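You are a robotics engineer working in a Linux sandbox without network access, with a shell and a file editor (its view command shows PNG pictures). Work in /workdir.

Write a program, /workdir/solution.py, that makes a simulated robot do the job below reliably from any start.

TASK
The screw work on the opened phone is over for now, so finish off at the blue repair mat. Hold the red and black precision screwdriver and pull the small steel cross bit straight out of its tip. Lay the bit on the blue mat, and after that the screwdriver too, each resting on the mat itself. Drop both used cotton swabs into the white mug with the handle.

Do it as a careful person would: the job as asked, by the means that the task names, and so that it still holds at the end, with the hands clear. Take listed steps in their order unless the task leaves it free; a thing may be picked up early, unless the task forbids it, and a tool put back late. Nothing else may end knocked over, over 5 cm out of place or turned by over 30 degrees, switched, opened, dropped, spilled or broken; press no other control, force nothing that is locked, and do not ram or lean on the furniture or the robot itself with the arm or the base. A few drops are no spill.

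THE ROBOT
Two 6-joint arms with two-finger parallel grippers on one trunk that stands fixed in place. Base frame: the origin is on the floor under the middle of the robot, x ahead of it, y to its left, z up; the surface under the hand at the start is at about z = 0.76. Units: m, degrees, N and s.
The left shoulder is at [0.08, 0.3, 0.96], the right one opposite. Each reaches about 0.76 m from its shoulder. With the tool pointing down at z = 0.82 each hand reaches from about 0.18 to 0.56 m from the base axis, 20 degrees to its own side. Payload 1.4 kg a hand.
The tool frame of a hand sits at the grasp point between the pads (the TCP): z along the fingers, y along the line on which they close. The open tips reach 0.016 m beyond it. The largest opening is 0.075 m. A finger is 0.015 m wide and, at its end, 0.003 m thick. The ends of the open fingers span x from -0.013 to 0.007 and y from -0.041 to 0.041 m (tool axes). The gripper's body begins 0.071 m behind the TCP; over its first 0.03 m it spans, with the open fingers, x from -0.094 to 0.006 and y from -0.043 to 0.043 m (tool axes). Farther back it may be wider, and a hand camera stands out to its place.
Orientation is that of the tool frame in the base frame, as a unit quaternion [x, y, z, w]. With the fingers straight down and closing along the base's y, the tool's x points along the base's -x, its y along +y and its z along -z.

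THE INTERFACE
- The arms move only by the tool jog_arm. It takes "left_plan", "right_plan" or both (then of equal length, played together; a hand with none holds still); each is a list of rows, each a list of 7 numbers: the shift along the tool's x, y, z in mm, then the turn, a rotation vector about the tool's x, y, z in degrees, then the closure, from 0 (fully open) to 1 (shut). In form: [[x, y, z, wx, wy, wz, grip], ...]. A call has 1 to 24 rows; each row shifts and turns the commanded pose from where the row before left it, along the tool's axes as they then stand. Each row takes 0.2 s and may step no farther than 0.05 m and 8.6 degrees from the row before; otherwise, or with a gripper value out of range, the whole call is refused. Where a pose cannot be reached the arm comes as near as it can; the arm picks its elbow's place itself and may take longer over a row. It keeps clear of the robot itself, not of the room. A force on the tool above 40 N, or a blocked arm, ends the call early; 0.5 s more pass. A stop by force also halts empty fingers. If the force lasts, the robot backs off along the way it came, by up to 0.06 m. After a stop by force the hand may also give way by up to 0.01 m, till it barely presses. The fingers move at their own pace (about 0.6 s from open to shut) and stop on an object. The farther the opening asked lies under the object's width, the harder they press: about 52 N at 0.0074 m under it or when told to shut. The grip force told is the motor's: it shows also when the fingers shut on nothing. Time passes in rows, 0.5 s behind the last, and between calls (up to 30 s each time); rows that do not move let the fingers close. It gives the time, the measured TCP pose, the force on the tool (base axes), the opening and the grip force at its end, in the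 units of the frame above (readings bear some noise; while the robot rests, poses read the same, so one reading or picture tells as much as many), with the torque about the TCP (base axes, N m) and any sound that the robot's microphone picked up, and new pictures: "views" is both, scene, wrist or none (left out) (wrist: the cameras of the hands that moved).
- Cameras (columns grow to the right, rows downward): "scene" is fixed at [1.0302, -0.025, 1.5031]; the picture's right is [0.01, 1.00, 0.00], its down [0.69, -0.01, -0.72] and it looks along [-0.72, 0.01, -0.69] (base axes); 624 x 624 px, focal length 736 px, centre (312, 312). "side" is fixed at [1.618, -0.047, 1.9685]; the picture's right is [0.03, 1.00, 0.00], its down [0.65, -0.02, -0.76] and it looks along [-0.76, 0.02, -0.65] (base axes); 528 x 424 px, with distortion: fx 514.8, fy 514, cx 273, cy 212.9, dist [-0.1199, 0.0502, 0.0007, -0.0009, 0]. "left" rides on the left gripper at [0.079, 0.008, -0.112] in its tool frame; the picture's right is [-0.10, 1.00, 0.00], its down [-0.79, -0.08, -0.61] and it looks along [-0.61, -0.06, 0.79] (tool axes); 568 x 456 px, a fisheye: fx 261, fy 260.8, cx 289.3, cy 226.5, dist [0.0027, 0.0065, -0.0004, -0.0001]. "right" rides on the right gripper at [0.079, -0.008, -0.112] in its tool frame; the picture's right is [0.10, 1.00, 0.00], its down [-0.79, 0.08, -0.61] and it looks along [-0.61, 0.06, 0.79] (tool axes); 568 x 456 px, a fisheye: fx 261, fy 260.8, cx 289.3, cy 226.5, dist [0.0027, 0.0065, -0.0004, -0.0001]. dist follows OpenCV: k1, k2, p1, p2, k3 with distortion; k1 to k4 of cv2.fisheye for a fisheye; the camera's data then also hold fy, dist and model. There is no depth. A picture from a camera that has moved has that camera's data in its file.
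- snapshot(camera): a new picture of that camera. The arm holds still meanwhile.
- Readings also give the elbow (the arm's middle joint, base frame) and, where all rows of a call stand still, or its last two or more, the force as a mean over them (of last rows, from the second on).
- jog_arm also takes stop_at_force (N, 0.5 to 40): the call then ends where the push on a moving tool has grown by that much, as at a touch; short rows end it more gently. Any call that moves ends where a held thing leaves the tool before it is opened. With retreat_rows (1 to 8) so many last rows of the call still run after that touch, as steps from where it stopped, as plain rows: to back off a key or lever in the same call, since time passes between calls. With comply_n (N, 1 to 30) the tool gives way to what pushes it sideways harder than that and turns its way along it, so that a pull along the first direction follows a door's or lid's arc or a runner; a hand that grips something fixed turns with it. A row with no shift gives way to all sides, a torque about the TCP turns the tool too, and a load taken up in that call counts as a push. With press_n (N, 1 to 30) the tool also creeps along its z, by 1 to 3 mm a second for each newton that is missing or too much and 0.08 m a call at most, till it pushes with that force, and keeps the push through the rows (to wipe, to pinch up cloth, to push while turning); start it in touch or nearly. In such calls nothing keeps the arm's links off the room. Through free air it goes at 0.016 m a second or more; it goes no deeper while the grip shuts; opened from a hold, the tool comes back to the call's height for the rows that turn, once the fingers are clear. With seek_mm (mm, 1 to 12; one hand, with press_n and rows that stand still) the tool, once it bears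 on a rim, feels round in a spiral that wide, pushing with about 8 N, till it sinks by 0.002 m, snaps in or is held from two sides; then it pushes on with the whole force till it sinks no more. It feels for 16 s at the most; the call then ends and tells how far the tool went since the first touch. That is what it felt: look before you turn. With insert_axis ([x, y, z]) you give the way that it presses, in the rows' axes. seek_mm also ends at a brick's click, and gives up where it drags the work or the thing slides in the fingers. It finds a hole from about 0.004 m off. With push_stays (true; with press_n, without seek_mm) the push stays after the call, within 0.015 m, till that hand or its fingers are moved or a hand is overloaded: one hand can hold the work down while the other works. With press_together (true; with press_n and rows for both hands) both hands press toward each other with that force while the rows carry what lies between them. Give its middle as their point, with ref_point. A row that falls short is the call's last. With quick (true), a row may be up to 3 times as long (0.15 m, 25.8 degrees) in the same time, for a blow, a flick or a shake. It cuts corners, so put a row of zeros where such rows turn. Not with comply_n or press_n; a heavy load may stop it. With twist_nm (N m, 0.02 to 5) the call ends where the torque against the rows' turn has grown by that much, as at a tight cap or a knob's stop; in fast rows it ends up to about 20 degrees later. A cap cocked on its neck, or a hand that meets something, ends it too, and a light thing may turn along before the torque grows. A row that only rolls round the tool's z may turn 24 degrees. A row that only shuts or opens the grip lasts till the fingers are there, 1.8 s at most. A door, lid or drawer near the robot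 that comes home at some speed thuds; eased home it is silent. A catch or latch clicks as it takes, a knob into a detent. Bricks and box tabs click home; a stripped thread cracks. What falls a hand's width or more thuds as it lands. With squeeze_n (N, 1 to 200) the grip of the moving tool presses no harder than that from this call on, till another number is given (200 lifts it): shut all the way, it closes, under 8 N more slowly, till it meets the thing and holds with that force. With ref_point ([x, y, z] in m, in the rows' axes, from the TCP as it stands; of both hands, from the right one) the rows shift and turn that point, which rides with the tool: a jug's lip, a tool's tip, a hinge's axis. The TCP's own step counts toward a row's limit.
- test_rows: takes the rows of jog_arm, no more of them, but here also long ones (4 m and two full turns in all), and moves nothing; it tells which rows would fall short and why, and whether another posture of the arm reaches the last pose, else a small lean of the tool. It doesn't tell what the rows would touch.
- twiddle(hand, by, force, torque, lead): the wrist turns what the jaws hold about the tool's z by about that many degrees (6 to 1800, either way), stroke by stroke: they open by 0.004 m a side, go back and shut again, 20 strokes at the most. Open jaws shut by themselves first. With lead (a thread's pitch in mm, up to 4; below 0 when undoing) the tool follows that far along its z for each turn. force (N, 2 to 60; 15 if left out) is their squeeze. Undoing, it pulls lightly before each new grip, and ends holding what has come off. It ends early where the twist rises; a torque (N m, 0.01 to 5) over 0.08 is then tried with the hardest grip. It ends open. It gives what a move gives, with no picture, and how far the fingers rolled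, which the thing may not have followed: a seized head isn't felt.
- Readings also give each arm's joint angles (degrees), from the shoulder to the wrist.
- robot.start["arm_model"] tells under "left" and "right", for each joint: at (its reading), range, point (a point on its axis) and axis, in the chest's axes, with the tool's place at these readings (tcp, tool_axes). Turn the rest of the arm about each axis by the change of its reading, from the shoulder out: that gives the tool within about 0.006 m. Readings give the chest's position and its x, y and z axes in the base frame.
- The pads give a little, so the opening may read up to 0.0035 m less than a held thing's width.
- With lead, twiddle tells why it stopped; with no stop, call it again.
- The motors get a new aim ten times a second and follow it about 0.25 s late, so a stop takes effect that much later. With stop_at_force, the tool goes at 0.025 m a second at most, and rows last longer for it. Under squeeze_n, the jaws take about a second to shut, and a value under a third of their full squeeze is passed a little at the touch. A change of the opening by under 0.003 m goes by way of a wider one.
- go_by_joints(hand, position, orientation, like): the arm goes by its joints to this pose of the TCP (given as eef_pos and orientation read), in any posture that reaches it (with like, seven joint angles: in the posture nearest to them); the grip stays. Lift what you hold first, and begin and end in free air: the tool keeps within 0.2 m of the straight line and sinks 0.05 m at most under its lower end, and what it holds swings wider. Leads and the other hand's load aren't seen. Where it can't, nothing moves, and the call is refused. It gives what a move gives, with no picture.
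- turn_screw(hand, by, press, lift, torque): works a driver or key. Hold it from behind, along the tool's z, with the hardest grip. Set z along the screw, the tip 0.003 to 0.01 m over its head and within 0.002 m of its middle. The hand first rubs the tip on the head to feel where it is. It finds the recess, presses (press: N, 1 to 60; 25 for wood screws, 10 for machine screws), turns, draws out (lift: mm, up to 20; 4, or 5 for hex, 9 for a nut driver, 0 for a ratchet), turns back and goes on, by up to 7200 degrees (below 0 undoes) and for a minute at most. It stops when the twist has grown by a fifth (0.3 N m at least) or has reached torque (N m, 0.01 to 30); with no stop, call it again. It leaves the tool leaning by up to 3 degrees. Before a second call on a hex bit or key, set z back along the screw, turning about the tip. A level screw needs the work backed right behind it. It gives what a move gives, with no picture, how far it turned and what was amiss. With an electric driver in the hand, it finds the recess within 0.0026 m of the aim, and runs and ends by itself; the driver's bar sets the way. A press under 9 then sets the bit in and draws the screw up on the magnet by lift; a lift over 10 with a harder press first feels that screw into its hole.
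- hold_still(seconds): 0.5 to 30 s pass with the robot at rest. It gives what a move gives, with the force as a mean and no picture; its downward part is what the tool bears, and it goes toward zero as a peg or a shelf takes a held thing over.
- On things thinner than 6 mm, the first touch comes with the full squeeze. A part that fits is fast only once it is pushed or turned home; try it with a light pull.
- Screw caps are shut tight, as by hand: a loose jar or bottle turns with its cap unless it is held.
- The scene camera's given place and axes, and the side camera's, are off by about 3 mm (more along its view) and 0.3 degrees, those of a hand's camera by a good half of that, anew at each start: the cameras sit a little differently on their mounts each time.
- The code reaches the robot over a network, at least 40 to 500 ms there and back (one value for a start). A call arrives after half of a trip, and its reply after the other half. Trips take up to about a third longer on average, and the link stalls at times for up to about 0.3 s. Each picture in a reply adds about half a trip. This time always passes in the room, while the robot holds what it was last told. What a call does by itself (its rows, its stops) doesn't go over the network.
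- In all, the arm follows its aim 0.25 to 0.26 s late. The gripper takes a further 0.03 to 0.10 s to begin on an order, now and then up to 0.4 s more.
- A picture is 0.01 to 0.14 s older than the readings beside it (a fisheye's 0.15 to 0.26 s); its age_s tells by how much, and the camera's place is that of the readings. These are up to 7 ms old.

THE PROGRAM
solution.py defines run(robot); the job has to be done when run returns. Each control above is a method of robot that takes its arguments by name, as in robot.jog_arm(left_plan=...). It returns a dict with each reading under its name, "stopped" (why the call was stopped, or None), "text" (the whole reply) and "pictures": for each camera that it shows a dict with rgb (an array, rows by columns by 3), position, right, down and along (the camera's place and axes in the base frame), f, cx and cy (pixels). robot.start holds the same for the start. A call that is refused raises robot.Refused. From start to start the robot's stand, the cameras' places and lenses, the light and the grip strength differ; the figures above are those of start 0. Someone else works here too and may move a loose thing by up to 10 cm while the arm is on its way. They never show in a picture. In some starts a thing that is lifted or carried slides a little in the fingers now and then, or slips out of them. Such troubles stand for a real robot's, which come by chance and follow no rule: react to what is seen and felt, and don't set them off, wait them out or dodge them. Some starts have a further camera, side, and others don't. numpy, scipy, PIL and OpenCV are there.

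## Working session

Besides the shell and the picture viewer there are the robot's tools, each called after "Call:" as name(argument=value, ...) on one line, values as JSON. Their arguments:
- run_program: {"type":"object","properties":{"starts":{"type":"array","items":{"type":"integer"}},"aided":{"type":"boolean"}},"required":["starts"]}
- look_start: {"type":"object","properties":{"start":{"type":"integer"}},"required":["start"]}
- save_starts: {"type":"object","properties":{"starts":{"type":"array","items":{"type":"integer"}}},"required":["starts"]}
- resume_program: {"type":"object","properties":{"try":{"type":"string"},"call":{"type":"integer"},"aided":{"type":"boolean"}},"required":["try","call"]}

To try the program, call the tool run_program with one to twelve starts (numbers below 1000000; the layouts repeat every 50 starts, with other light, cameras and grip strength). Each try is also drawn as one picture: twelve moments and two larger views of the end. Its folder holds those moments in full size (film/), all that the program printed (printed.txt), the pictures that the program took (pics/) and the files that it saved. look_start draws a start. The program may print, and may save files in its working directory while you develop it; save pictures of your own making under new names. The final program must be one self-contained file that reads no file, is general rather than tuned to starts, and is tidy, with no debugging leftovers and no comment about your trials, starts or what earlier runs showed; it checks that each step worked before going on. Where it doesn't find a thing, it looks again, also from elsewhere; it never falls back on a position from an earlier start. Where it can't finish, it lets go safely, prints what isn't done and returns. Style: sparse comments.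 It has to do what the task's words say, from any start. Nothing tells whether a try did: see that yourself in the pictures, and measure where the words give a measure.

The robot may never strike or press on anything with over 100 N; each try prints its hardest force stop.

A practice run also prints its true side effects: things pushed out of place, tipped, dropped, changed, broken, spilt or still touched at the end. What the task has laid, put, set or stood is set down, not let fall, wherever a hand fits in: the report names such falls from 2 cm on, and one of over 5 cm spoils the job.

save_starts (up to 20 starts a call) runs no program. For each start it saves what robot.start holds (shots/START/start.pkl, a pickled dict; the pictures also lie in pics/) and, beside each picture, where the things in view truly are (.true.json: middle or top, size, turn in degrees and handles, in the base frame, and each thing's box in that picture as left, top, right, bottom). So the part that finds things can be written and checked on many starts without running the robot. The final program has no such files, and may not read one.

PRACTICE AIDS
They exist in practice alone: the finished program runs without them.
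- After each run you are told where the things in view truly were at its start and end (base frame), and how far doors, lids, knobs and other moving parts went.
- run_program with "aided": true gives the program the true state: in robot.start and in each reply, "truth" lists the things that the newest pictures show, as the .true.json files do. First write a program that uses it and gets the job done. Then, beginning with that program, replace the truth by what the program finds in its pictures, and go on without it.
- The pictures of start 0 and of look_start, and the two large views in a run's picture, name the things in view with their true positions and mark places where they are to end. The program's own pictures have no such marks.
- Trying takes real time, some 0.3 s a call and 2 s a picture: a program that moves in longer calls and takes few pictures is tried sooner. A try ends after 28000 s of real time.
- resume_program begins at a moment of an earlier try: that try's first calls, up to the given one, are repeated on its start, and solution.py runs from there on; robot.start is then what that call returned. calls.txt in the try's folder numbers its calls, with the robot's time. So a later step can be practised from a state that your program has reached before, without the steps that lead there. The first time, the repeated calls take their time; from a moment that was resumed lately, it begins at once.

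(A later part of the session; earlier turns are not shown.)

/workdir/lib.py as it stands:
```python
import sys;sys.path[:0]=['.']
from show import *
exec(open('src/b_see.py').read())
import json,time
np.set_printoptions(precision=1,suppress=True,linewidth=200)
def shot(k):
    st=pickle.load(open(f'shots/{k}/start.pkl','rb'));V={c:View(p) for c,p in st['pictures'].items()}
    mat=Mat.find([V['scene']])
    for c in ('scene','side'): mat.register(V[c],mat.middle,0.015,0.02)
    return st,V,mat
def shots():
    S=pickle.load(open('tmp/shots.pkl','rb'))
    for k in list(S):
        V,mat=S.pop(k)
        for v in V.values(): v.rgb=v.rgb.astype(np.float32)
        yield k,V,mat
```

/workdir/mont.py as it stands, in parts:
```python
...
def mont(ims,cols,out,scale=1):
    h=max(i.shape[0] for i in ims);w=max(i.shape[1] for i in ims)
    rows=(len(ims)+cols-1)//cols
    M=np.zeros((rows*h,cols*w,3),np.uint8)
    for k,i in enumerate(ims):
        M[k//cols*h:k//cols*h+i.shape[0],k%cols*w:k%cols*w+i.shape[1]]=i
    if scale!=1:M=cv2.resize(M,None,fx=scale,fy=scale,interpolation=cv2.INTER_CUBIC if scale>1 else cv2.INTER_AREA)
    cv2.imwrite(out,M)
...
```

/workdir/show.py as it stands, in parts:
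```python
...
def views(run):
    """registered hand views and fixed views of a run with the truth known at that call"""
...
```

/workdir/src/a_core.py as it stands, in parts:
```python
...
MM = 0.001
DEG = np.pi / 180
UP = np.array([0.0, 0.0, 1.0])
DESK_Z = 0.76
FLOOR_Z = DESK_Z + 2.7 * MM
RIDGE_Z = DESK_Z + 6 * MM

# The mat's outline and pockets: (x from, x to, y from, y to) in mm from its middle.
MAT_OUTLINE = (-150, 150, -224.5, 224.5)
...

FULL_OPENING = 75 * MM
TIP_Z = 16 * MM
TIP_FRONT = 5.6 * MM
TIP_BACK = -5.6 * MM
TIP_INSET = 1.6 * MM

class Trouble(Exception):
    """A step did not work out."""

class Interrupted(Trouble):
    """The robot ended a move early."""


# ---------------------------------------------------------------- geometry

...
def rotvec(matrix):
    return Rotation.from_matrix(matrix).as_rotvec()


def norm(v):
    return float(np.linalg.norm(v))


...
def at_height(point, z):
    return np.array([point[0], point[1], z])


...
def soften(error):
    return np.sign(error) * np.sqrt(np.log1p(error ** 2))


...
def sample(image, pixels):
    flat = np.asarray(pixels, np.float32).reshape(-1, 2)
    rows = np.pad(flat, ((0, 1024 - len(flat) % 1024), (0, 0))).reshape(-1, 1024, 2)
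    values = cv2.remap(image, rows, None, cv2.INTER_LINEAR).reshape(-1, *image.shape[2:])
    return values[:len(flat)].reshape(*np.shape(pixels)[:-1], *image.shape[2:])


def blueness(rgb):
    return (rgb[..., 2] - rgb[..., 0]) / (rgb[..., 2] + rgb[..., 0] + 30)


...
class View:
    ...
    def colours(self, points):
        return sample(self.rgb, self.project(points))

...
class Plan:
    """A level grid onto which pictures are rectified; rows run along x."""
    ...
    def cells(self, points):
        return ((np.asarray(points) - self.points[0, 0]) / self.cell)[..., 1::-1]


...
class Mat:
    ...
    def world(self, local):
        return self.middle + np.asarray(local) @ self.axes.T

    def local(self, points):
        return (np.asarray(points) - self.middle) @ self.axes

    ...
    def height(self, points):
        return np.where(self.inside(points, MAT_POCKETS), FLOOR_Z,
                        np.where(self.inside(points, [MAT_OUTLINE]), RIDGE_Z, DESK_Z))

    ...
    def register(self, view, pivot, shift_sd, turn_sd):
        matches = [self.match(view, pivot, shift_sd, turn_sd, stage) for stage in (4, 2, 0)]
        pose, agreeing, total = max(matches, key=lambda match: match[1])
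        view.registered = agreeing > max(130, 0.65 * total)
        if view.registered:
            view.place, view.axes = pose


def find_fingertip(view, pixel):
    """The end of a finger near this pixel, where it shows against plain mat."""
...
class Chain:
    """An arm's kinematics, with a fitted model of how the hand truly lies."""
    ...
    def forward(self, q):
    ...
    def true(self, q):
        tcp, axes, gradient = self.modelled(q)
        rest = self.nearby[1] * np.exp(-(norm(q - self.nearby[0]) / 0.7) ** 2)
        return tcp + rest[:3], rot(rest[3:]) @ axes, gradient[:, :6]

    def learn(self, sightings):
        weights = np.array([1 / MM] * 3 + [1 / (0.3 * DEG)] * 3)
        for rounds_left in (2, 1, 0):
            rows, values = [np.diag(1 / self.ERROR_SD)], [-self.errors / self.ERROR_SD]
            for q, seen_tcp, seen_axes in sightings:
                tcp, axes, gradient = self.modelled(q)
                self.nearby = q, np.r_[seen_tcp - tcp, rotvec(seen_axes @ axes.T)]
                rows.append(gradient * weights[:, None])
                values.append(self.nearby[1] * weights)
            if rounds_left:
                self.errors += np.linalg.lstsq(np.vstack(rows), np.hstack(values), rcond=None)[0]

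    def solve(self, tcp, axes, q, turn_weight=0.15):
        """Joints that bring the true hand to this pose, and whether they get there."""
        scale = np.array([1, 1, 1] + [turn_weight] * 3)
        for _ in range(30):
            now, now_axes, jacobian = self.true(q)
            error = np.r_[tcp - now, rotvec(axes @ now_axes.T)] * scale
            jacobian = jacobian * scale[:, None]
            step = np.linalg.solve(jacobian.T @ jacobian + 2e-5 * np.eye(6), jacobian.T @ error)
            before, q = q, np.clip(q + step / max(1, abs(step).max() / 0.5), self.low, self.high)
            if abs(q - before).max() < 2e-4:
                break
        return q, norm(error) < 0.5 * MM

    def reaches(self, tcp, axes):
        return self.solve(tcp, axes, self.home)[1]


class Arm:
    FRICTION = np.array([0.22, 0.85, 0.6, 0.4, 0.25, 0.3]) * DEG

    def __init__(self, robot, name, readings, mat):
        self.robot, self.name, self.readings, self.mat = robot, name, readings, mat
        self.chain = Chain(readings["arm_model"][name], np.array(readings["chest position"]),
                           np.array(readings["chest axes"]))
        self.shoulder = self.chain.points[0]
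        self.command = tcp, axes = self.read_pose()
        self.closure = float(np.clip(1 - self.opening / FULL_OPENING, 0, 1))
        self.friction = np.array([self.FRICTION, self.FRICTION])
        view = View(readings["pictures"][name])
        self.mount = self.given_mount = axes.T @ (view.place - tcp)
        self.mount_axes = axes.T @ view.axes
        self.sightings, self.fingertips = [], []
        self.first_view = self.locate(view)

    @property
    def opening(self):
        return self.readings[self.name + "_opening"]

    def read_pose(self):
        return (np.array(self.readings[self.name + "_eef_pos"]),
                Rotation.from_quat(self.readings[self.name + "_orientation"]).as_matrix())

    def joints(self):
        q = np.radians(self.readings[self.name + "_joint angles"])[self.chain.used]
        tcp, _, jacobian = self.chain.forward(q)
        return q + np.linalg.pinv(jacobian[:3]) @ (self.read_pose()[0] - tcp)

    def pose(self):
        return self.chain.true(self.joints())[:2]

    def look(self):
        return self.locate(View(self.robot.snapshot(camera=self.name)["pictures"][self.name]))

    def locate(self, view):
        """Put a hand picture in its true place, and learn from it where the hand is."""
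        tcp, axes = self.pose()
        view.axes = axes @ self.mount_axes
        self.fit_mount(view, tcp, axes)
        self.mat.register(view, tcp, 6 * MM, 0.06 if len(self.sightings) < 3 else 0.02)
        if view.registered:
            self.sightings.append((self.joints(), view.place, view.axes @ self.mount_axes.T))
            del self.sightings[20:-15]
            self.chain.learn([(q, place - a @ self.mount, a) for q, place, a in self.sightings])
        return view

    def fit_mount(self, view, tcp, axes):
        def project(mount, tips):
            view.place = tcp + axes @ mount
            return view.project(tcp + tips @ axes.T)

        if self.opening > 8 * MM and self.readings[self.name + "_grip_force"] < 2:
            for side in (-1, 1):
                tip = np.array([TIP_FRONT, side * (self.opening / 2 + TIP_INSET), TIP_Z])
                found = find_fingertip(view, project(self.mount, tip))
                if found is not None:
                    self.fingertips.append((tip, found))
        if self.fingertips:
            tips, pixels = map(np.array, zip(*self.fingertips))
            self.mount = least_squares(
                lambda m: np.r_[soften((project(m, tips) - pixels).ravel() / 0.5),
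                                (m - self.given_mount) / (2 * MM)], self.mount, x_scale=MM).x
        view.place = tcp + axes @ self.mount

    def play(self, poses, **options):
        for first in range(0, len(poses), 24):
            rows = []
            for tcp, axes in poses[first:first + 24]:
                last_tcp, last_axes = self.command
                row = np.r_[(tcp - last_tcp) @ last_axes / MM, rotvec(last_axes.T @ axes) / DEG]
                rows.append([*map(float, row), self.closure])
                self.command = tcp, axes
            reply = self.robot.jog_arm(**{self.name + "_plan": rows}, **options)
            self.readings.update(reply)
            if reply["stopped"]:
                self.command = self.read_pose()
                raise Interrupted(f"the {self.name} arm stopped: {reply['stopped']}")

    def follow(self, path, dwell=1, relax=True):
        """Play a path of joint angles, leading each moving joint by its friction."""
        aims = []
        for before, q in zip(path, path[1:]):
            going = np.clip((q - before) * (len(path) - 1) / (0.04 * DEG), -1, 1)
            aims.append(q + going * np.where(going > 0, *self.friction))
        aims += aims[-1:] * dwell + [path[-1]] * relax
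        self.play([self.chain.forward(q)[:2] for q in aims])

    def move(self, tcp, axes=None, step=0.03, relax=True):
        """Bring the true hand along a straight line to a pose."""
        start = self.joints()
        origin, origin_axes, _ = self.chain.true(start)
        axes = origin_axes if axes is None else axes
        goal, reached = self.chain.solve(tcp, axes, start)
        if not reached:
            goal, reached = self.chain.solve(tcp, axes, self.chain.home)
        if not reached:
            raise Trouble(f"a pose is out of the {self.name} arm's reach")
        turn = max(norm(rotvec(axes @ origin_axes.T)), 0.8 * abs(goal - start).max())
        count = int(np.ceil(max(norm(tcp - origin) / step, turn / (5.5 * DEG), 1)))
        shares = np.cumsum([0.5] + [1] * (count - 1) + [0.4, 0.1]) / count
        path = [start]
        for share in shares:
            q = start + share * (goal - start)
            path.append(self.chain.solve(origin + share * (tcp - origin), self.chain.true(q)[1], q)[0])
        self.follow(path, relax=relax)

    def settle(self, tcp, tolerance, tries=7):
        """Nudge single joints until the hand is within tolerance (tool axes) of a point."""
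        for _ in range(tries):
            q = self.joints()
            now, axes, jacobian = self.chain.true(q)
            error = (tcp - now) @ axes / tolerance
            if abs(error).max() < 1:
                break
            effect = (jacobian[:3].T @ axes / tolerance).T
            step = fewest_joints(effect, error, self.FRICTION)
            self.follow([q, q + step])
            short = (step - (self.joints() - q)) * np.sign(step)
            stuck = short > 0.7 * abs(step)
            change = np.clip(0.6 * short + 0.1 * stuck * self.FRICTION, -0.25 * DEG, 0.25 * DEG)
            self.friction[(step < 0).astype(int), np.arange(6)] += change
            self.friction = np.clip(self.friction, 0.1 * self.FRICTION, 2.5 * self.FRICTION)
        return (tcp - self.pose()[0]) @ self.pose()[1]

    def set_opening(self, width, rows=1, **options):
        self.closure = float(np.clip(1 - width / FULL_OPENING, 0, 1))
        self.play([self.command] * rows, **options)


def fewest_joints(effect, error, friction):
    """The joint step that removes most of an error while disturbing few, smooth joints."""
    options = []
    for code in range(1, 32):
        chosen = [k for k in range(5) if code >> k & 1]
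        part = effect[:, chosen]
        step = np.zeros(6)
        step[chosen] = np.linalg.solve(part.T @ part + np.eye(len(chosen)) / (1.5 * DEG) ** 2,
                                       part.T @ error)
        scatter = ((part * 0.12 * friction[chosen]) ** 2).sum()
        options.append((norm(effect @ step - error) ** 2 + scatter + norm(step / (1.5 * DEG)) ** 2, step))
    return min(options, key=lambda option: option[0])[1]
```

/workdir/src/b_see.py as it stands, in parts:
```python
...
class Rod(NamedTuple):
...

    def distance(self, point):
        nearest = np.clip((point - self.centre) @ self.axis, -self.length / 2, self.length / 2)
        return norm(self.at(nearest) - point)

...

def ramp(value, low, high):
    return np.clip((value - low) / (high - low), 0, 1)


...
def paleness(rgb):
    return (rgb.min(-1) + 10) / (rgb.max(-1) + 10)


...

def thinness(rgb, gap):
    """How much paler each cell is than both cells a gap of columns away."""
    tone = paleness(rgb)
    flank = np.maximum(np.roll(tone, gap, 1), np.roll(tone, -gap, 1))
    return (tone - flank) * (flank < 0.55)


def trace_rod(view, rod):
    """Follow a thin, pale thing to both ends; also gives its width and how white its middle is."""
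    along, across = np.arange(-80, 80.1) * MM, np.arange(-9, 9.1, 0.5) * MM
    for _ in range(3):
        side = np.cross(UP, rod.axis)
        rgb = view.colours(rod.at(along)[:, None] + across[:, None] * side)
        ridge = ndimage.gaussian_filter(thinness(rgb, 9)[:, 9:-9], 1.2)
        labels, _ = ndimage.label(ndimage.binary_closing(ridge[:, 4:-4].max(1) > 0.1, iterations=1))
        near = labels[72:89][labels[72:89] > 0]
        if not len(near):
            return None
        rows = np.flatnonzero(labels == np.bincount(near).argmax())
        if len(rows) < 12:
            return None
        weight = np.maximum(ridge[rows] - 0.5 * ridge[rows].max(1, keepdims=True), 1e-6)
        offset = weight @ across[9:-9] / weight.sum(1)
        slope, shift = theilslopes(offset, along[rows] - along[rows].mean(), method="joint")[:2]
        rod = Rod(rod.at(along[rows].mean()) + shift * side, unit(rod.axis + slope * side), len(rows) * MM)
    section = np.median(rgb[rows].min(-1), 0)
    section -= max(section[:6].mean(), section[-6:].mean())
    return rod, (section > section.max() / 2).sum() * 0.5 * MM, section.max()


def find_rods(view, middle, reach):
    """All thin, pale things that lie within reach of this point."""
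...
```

```bash
cd /workdir && python3 - <<'E'
s=open('src/a_core.py').read()
s=s.replace("TIP_INSET = 1.6 * MM","TIP_INSET = 2.2 * MM").replace("/ (2 * MM)], self.mount","/ (1.5 * MM)], self.mount")
s=s.replace('''        """Joints that bring the true hand to this pose, and whether they get there."""''','''        """Joints that bring the true hand nearest to this pose, and by how much they miss it."""''')
s=s.replace("return q, norm(error) < 0.5 * MM","return q, norm(error)")
s=s.replace("return self.solve(tcp, axes, self.home)[1]","return self.solve(tcp, axes, self.home)[1] < 0.3 * MM")
s=s.replace('''                rows.append(gradient * weights[:, None])
                values.append(self.nearby[1] * weights)
''','''                trust = weights / np.hypot(1, norm(self.nearby[1] * weights) / 6 * (rounds_left < 3))
                rows.append(gradient * trust[:, None])
                values.append(self.nearby[1] * trust)
''').replace("for rounds_left in (2, 1, 0):","for rounds_left in (3, 2, 1, 0):")
a=s.index("class Arm:");b=s.index("def fewest_joints")
s=s[:a]+'''class Arm:
    FRICTION = np.array([0.22, 0.85, 0.6, 0.4, 0.25, 0.3]) * DEG

    def __init__(self, robot, name, readings):
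        self.robot, self.name, self.readings = robot, name, readings
        self.chain = Chain(readings["arm_model"][name], np.array(readings["chest position"]),
                           np.array(readings["chest axes"]))
        self.shoulder = self.chain.points[0]
        self.side = np.sign(self.shoulder[1])
        self.command = tcp, axes = self.read_pose()
        self.rest = tcp + 60 * MM * UP, axes
        self.closure = float(np.clip(1 - self.opening / FULL_OPENING, 0, 1))
        self.leads = np.array([self.FRICTION, self.FRICTION])
        view = View(readings["pictures"][name])
        self.mount = self.given_mount = axes.T @ (view.place - tcp)
        self.mount_axes = axes.T @ view.axes
        self.sightings, self.fingertips = [], []

    @property
    def opening(self):
        return self.readings[self.name + "_opening"]

    @property
    def holding(self):
        return self.closure == 1 and self.opening > 0.35 * MM

    def read_pose(self):
        return (np.array(self.readings[self.name + "_eef_pos"]),
                Rotation.from_quat(self.readings[self.name + "_orientation"]).as_matrix())

    def joints(self):
        q = np.radians(self.readings[self.name + "_joint angles"])[self.chain.used]
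        tcp, _, jacobian = self.chain.forward(q)
        return q + np.linalg.pinv(jacobian[:3]) @ (self.read_pose()[0] - tcp)

    def pose(self):
        return self.chain.true(self.joints())[:2]

    def locate(self, view, mat):
        """Put a hand picture in its true place, and learn from it where the hand is."""
        tcp, axes = self.pose()
        view.axes = axes @ self.mount_axes
        self.fit_mount(view, tcp, axes)
        mat.register(view, tcp, 6 * MM, 0.06 if len(self.sightings) < 3 else 0.02)
        if view.registered:
            self.sightings.append((self.joints(), view.place, view.axes @ self.mount_axes.T))
            del self.sightings[20:-15]
            self.chain.learn([(q, place - a @ self.mount, a) for q, place, a in self.sightings])
        return view

    def fit_mount(self, view, tcp, axes):
        def project(mount, tips):
            view.place = tcp + axes @ mount
            return view.project(tcp + tips @ axes.T)

        if self.opening > 8 * MM and self.closure < 1:
            for side in (-1, 1):
                tip = np.array([TIP_FRONT, side * (self.opening / 2 + TIP_INSET), TIP_Z])
                found = find_fingertip(view, project(self.mount, tip))
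                if found is not None:
                    self.fingertips.append((tip, found))
        if self.fingertips:
            tips, pixels = map(np.array, zip(*self.fingertips))
            self.mount = least_squares(
                lambda m: np.r_[soften((project(m, tips) - pixels).ravel() / 0.5),
                                (m - self.given_mount) / (1.5 * MM)], self.mount, x_scale=MM).x
        view.place = tcp + axes @ self.mount

    def play(self, poses, **options):
        for batch in np.array_split(np.arange(len(poses)), -(-len(poses) // 24)):
            rows, last = [], self.command
            for tcp, axes in (poses[k] for k in batch):
                row = np.r_[(tcp - last[0]) @ last[1] / MM, rotvec(last[1].T @ axes) / DEG]
                rows.append([*map(float, row), self.closure])
                last = tcp, axes
            reply = self.robot.jog_arm(**{self.name + "_plan": rows}, **options)
            self.readings.update(reply)
            self.command = self.read_pose() if reply["stopped"] else last
            if reply["stopped"]:
                raise Trouble(reply["stopped"])

    def follow(self, path, learn):
        """Play a path of joint angles, leading each moving joint by what its friction takes."""
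        aims = []
        for before, q in zip(path, path[1:]):
            going = np.clip((q - before) * (len(path) - 1) / (0.04 * DEG), -1, 1)
            aims.append(q + going * np.where(going > 0, *self.leads))
        self.play([self.chain.forward(q)[:2] for q in (*aims, aims[-1], path[-1])])
        if learn:
            short = (path[-1] - self.joints()) * np.trunc(going)
            stuck = short > 0.7 * abs(path[-1] - path[0])
            change = np.clip(0.5 * short + 0.1 * stuck * self.FRICTION, -0.25 * DEG, 0.25 * DEG)
            self.leads[(going < 0).astype(int), np.arange(6)] += change
            self.leads = np.clip(self.leads, -self.FRICTION, 3 * self.FRICTION)

    def move(self, tcp, axes=None, step=0.03, touching=False, roughly=False):
        """Bring the true hand along a straight line to a pose."""
        start = self.joints()
        origin, origin_axes, _ = self.chain.true(start)
        axes = origin_axes if axes is None else axes
        goal, miss = min((self.chain.solve(tcp, axes, q) for q in (start, self.chain.home)),
                         key=lambda solution: round(solution[1] / MM))
        if miss > 4 * MM and not roughly:
            raise Trouble(f"a pose is out of the {self.name} arm's reach")
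        between = [self.chain.forward(q)[1] for q in np.linspace(start, goal, 9)]
        turn = 8 * max(norm(rotvec(a.T @ b)) for a, b in zip(between, between[1:]))
        count = int(np.ceil(max(norm(tcp - origin) / step, turn / (6 * DEG), 1)))
        path = [start]
        for share in np.cumsum([0.5] + [1] * (count - 1) + [0.4, 0.1]) / count:
            q = start + share * (goal - start)
            path.append(self.chain.solve(origin + share * (tcp - origin), self.chain.true(q)[1], q)[0])
        self.follow(path, learn=not touching)

    def rise(self, z, step=0.03):
        tcp = self.pose()[0]
        if tcp[2] < z - 4 * MM:
            self.move(at_height(tcp, z), step=step, roughly=True)

    def travel(self, tcp, axes):
        """Go up, across and down to a pose."""
        now, now_axes = self.pose()
        if norm((tcp - now)[:2]) > 25 * MM or norm(rotvec(axes @ now_axes.T)) > 25 * DEG:
            z = max(now[2], tcp[2], CRUISE_Z)
            self.rise(z)
            if z > tcp[2] + 15 * MM:
                self.move(at_height(tcp, z), axes, roughly=True)
        self.move(tcp, axes, step=0.02)

    def settle(self, tcp, tolerance_mm):
        """Nudge single joints until the hand is within tolerance (tool axes) of a point."""
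        tolerance = np.array(tolerance_mm) * MM
        for _ in range(6):
            q = self.joints()
            now, axes, jacobian = self.chain.true(q)
            error = (tcp - now) @ axes / tolerance
            if abs(error).max() < 1:
                break
            effect = (jacobian[:3].T @ axes / tolerance).T
            self.follow([q, q + fewest_joints(effect, error, self.FRICTION)], learn=True)

    def open(self, width):
        self.closure = float(1 - width / FULL_OPENING)
        self.play([self.command] * 2)

    def shut(self, force):
        self.closure = 1.0
        self.play([self.command] * 2, squeeze_n=force)


'''+s[b:]
s=s.replace('''

class Interrupted(Trouble):
    """The robot ended a move early."""
''','')
s=s.replace("RIDGE_Z = DESK_Z + 6 * MM\n","RIDGE_Z = DESK_Z + 6 * MM\nCRUISE_Z = DESK_Z + 70 * MM\n")
s=s.replace("\nFULL_OPENING =","MAT_SCREW_GRID = (-72, 56, -168, -107)\n\nFULL_OPENING =",1)
open('src/a_core.py','w').write(s)

s=open('src/b_see.py').read()
a=s.index("def thinness");b=s.index("def trace_rod")
s=s[:a]+'''def thinness(rgb, gap):
    """How much paler each cell is than the ground, mat or wood, a gap of columns to both sides."""
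    tone, hue = paleness(rgb), blueness(rgb)
    flank = np.maximum(np.roll(tone, gap, 1), np.roll(tone, -gap, 1))
    same_ground = np.roll(hue, gap, 1) * np.roll(hue, -gap, 1) > 0
    return (tone - flank) * (flank < 0.58) * same_ground


'''+s[b:]
s=s.replace("> 0.1, iterations=1))","> 0.1, iterations=2))")
s=s.replace('''    return rod, (section > section.max() / 2).sum() * 0.5 * MM, section.max()
''','''    flanks = rgb[rows][:, [6, -7]]
    whiteness = section.max() / (np.median(flanks.max(-1)) + 20)
    return Trace(rod, (section > section.max() / 2).sum() * 0.5 * MM, whiteness, (blueness(flanks) > 0.2).mean())
''')
s=s.replace('''def ramp(''','''class Trace(NamedTuple):
    rod: Rod
    width: float
    whiteness: float
    share_on_mat: float


def ramp(''',1)
s=s.replace('"""Follow a thin, pale thing to both ends; also gives its width and how white its middle is."""','"""Follow a thin, pale thing to both of its ends."""')
s+='''

class Room:
    """How far each spot of the mat is from anything but its bare, flat floor."""

    def __init__(self, mat, views):
        self.plan = Plan(at_height(mat.middle, FLOOR_Z + MM), (0.28, 0.28), MM)
        bare = np.zeros(self.plan.points.shape[:2], bool)
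        specks = bare.copy()
        for view in views:
            rgb = view.colours(self.plan.points)
            rays = view.place - self.plan.points
            sharp = (rays ** 2).sum(-1) / rays[..., 2] / view.focal[0] < 2.5 * MM
            blue = sharp & (blueness(rgb) > 0.3) & (rgb[..., 1] > 0.6 * rgb[..., 2])
            pale = ndimage.white_tophat(rgb[..., 0], 9) > 0.22 * rgb[..., 2] + 5
            specks |= pale & ndimage.binary_closing(blue, iterations=4)
            bare |= blue
        flat = mat.height(self.plan.points) == FLOOR_Z
        self.distance = np.float32(ndimage.distance_transform_edt(bare & flat & ~specks) * MM)

    def occupy(self, rod):
        self.distance = np.minimum(self.distance, np.float32(rod.distance(self.plan.points) - 3 * MM))

    def at(self, points):
        return sample(self.distance, self.plan.cells(points))
'''
s=s.replace('''    def distance(self, point):
        nearest = np.clip((point - self.centre) @ self.axis, -self.length / 2, self.length / 2)
        return norm(self.at(nearest) - point)''','''    def distance(self, points):
        nearest = np.clip((points - self.centre) @ self.axis, -self.length / 2, self.length / 2)
        return np.linalg.norm(self.at(nearest) - points, axis=-1)''')
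open('src/b_see.py','w').write(s)
E
cat > tmp/t6.py <<'E'
import sys;sys.path[:0]=['.']
from lib import *
known={'A':(41,7),'B':(13,62),'star':(-40,152),'bit':(39,127)};stat={k:[] for k in known};other=[]
def show(tag,v,mat):
    for r,w,b,sh in find_rods(v,at_height(mat.world([.06,0,0]),FLOOR_Z+2.3*MM),.3):
        p=mat.local(r.centre)[:2]/MM;k=[k for k in known if norm(p-known[k])<6]
        if k: stat[k[0]].append((r.length/MM,w/MM,b*100,sh*100))
        elif b>.2 and r.length>.022: other.append('%s(%d,%d) L%d w%.1f b%.2f'%(tag,*p,r.length/MM,w/MM,b))
for k,V,mat in shots():
    if k%2==0: show(f's{k}',V['scene'],mat)
ims=[]
for run,ids in(('7:0',(4,6,8,26,28,50,52,74)),('7:2',(4,6,8,50,63)),('5',(4,6,8))):
    mat,off,VV=views(run)
    for i,cam,v,T in VV:
        if i in ids: show(f'{run}/{i}{cam[0]}',v,mat)
    room=Room(mat,[v for i,cam,v,T in VV if i in(4,6,8) or (i,cam)==(0,'scene')])
    ims.append(cv2.applyColorMap(np.uint8(np.clip(room.distance/MM*7+40*(room.distance>0),0,255)),cv2.COLORMAP_INFERNO)[120:440,50:510])
for k,v in stat.items(): print(k,len(v),np.percentile(v,[0,10,50,100],axis=0).T.round(0).tolist())
print('; '.join(other));mont(ims,3,'tmp/a.png',1)
E
time python3 tmp/t6.py
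```

```text
A 31 [[63.0, 73.0, 75.0, 78.0], [2.0, 3.0, 4.0, 6.0], [42.0, 45.0, 59.0, 69.0], [100.0, 100.0, 100.0, 100.0]]
B 32 [[36.0, 49.0, 53.0, 55.0], [2.0, 3.0, 3.0, 6.0], [65.0, 72.0, 83.0, 106.0], [95.0, 98.0, 99.0, 100.0]]
star 25 [[23.0, 31.0, 31.0, 34.0], [2.0, 2.0, 4.0, 6.0], [57.0, 64.0, 75.0, 117.0], [91.0, 100.0, 100.0, 100.0]]
bit 3 [[19.0, 19.0, 20.0, 33.0], [2.0, 2.0, 2.0, 3.0], [4.0, 4.0, 6.0, 72.0], [100.0, 100.0, 100.0, 100.0]]
s0(-70,23) L25 w6.0 b0.50; s0(56,-297) L31 w2.0 b0.24; s0(214,138) L23 w4.0 b0.34; s0(227,154) L24 w4.0 b0.29; s2(-46,-88) L27 w7.5 b0.22; s2(229,148) L23 w4.5 b0.31; s2(214,141) L23 w4.5 b0.31; s4(-48,-91) L29 w7.5 b0.23; s6(36,-283) L31 w2.5 b0.43; s6(64,256) L25 w1.0 b0.27; s6(-166,155) L25 w4.5 b0.32; s8(30,-285) L38 w3.0 b0.75; s10(213,135) L23 w4.0 b0.34; s10(223,139) L24 w4.5 b0.28; s10(229,153) L24 w4.0 b0.30; s12(39,-282) L23 w3.0 b0.30; s12(59,-297) L37 w2.5 b0.20; s12(212,139) L24 w4.5 b0.31; s12(229,149) L23 w4.0 b0.29; s14(30,-285) L41 w2.5 b0.78; s16(-47,-90) L29 w8.5 b0.22; s16(-73,19) L25 w6.0 b0.48; s18(31,-284) L38 w2.0 b0.87; s18(-69,25) L25 w6.0 b0.55; s20(-12,-284) L36 w4.5 b0.21; s20(58,-296) L28 w2.5 b0.23; s22(-48,-90) L27 w10.0 b0.23; s22(224,142) L23 w4.5 b0.30; s24(-71,24) L30 w6.0 b0.55; s24(57,-298) L38 w2.0 b0.24; s24(224,150) L25 w4.0 b0.38; s24(213,142) L24 w4.0 b0.37; s26(-74,22) L33 w5.5 b0.51; s26(224,154) L24 w3.5 b0.42; s26(218,143) L26 w4.0 b0.38; s28(204,-108) L29 w1.0 b0.32; s28(-143,-261) L90 w5.0 b0.21; s28(225,136) L25 w4.5 b0.21; s30(-63,20) L23 w5.5 b0.43; s32(-47,-89) L27 w9.0 b0.21; s32(-66,24) L24 w6.0 b0.53; s32(23,295) L24 w3.0 b0.41; s32(213,138) L23 w3.5 b0.34; s32(229,149) L23 w4.0 b0.32; s34(-48,-91) L29 w7.0 b0.21; s36(-77,22) L26 w6.5 b0.36; s36(207,136) L23 w4.0 b0.35; s36(221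,152) L24 w4.5 b0.28; s38(-46,-88) L26 w10.0 b0.20; s38(37,-282) L28 w2.0 b0.62; s38(-65,26) L23 w6.0 b0.56; s38(219,142) L24 w4.5 b0.31; 7:0/4l(76,332) L86 w3.5 b0.37; 7:0/8r(-45,-88) L31 w6.5 b0.25; 7:0/8r(10,-283) L33 w3.5 b0.31; 7:0/74s(123,51) L60 w3.0 b0.85; 7:0/74s(-47,-89) L24 w8.5 b0.21; 7:0/74s(56,-297) L32 w2.0 b0.23; 7:0/74s(214,138) L23 w4.0 b0.33; 7:0/74s(227,154) L24 w4.0 b0.30; 7:2/4l(76,332) L88 w4.5 b0.33; 7:2/8r(-45,-88) L31 w6.5 b0.25; 5/4l(66,334) L91 w2.5 b0.43; 5/8r(-46,-89) L31 w6.0 b0.26; 5/8r(38,13) L59 w6.0 b0.53; 5/8r(-136,-272) L72 w4.0 b0.21
real	0m59.100s
user	0m57.581s
sys	0m4.119s
```

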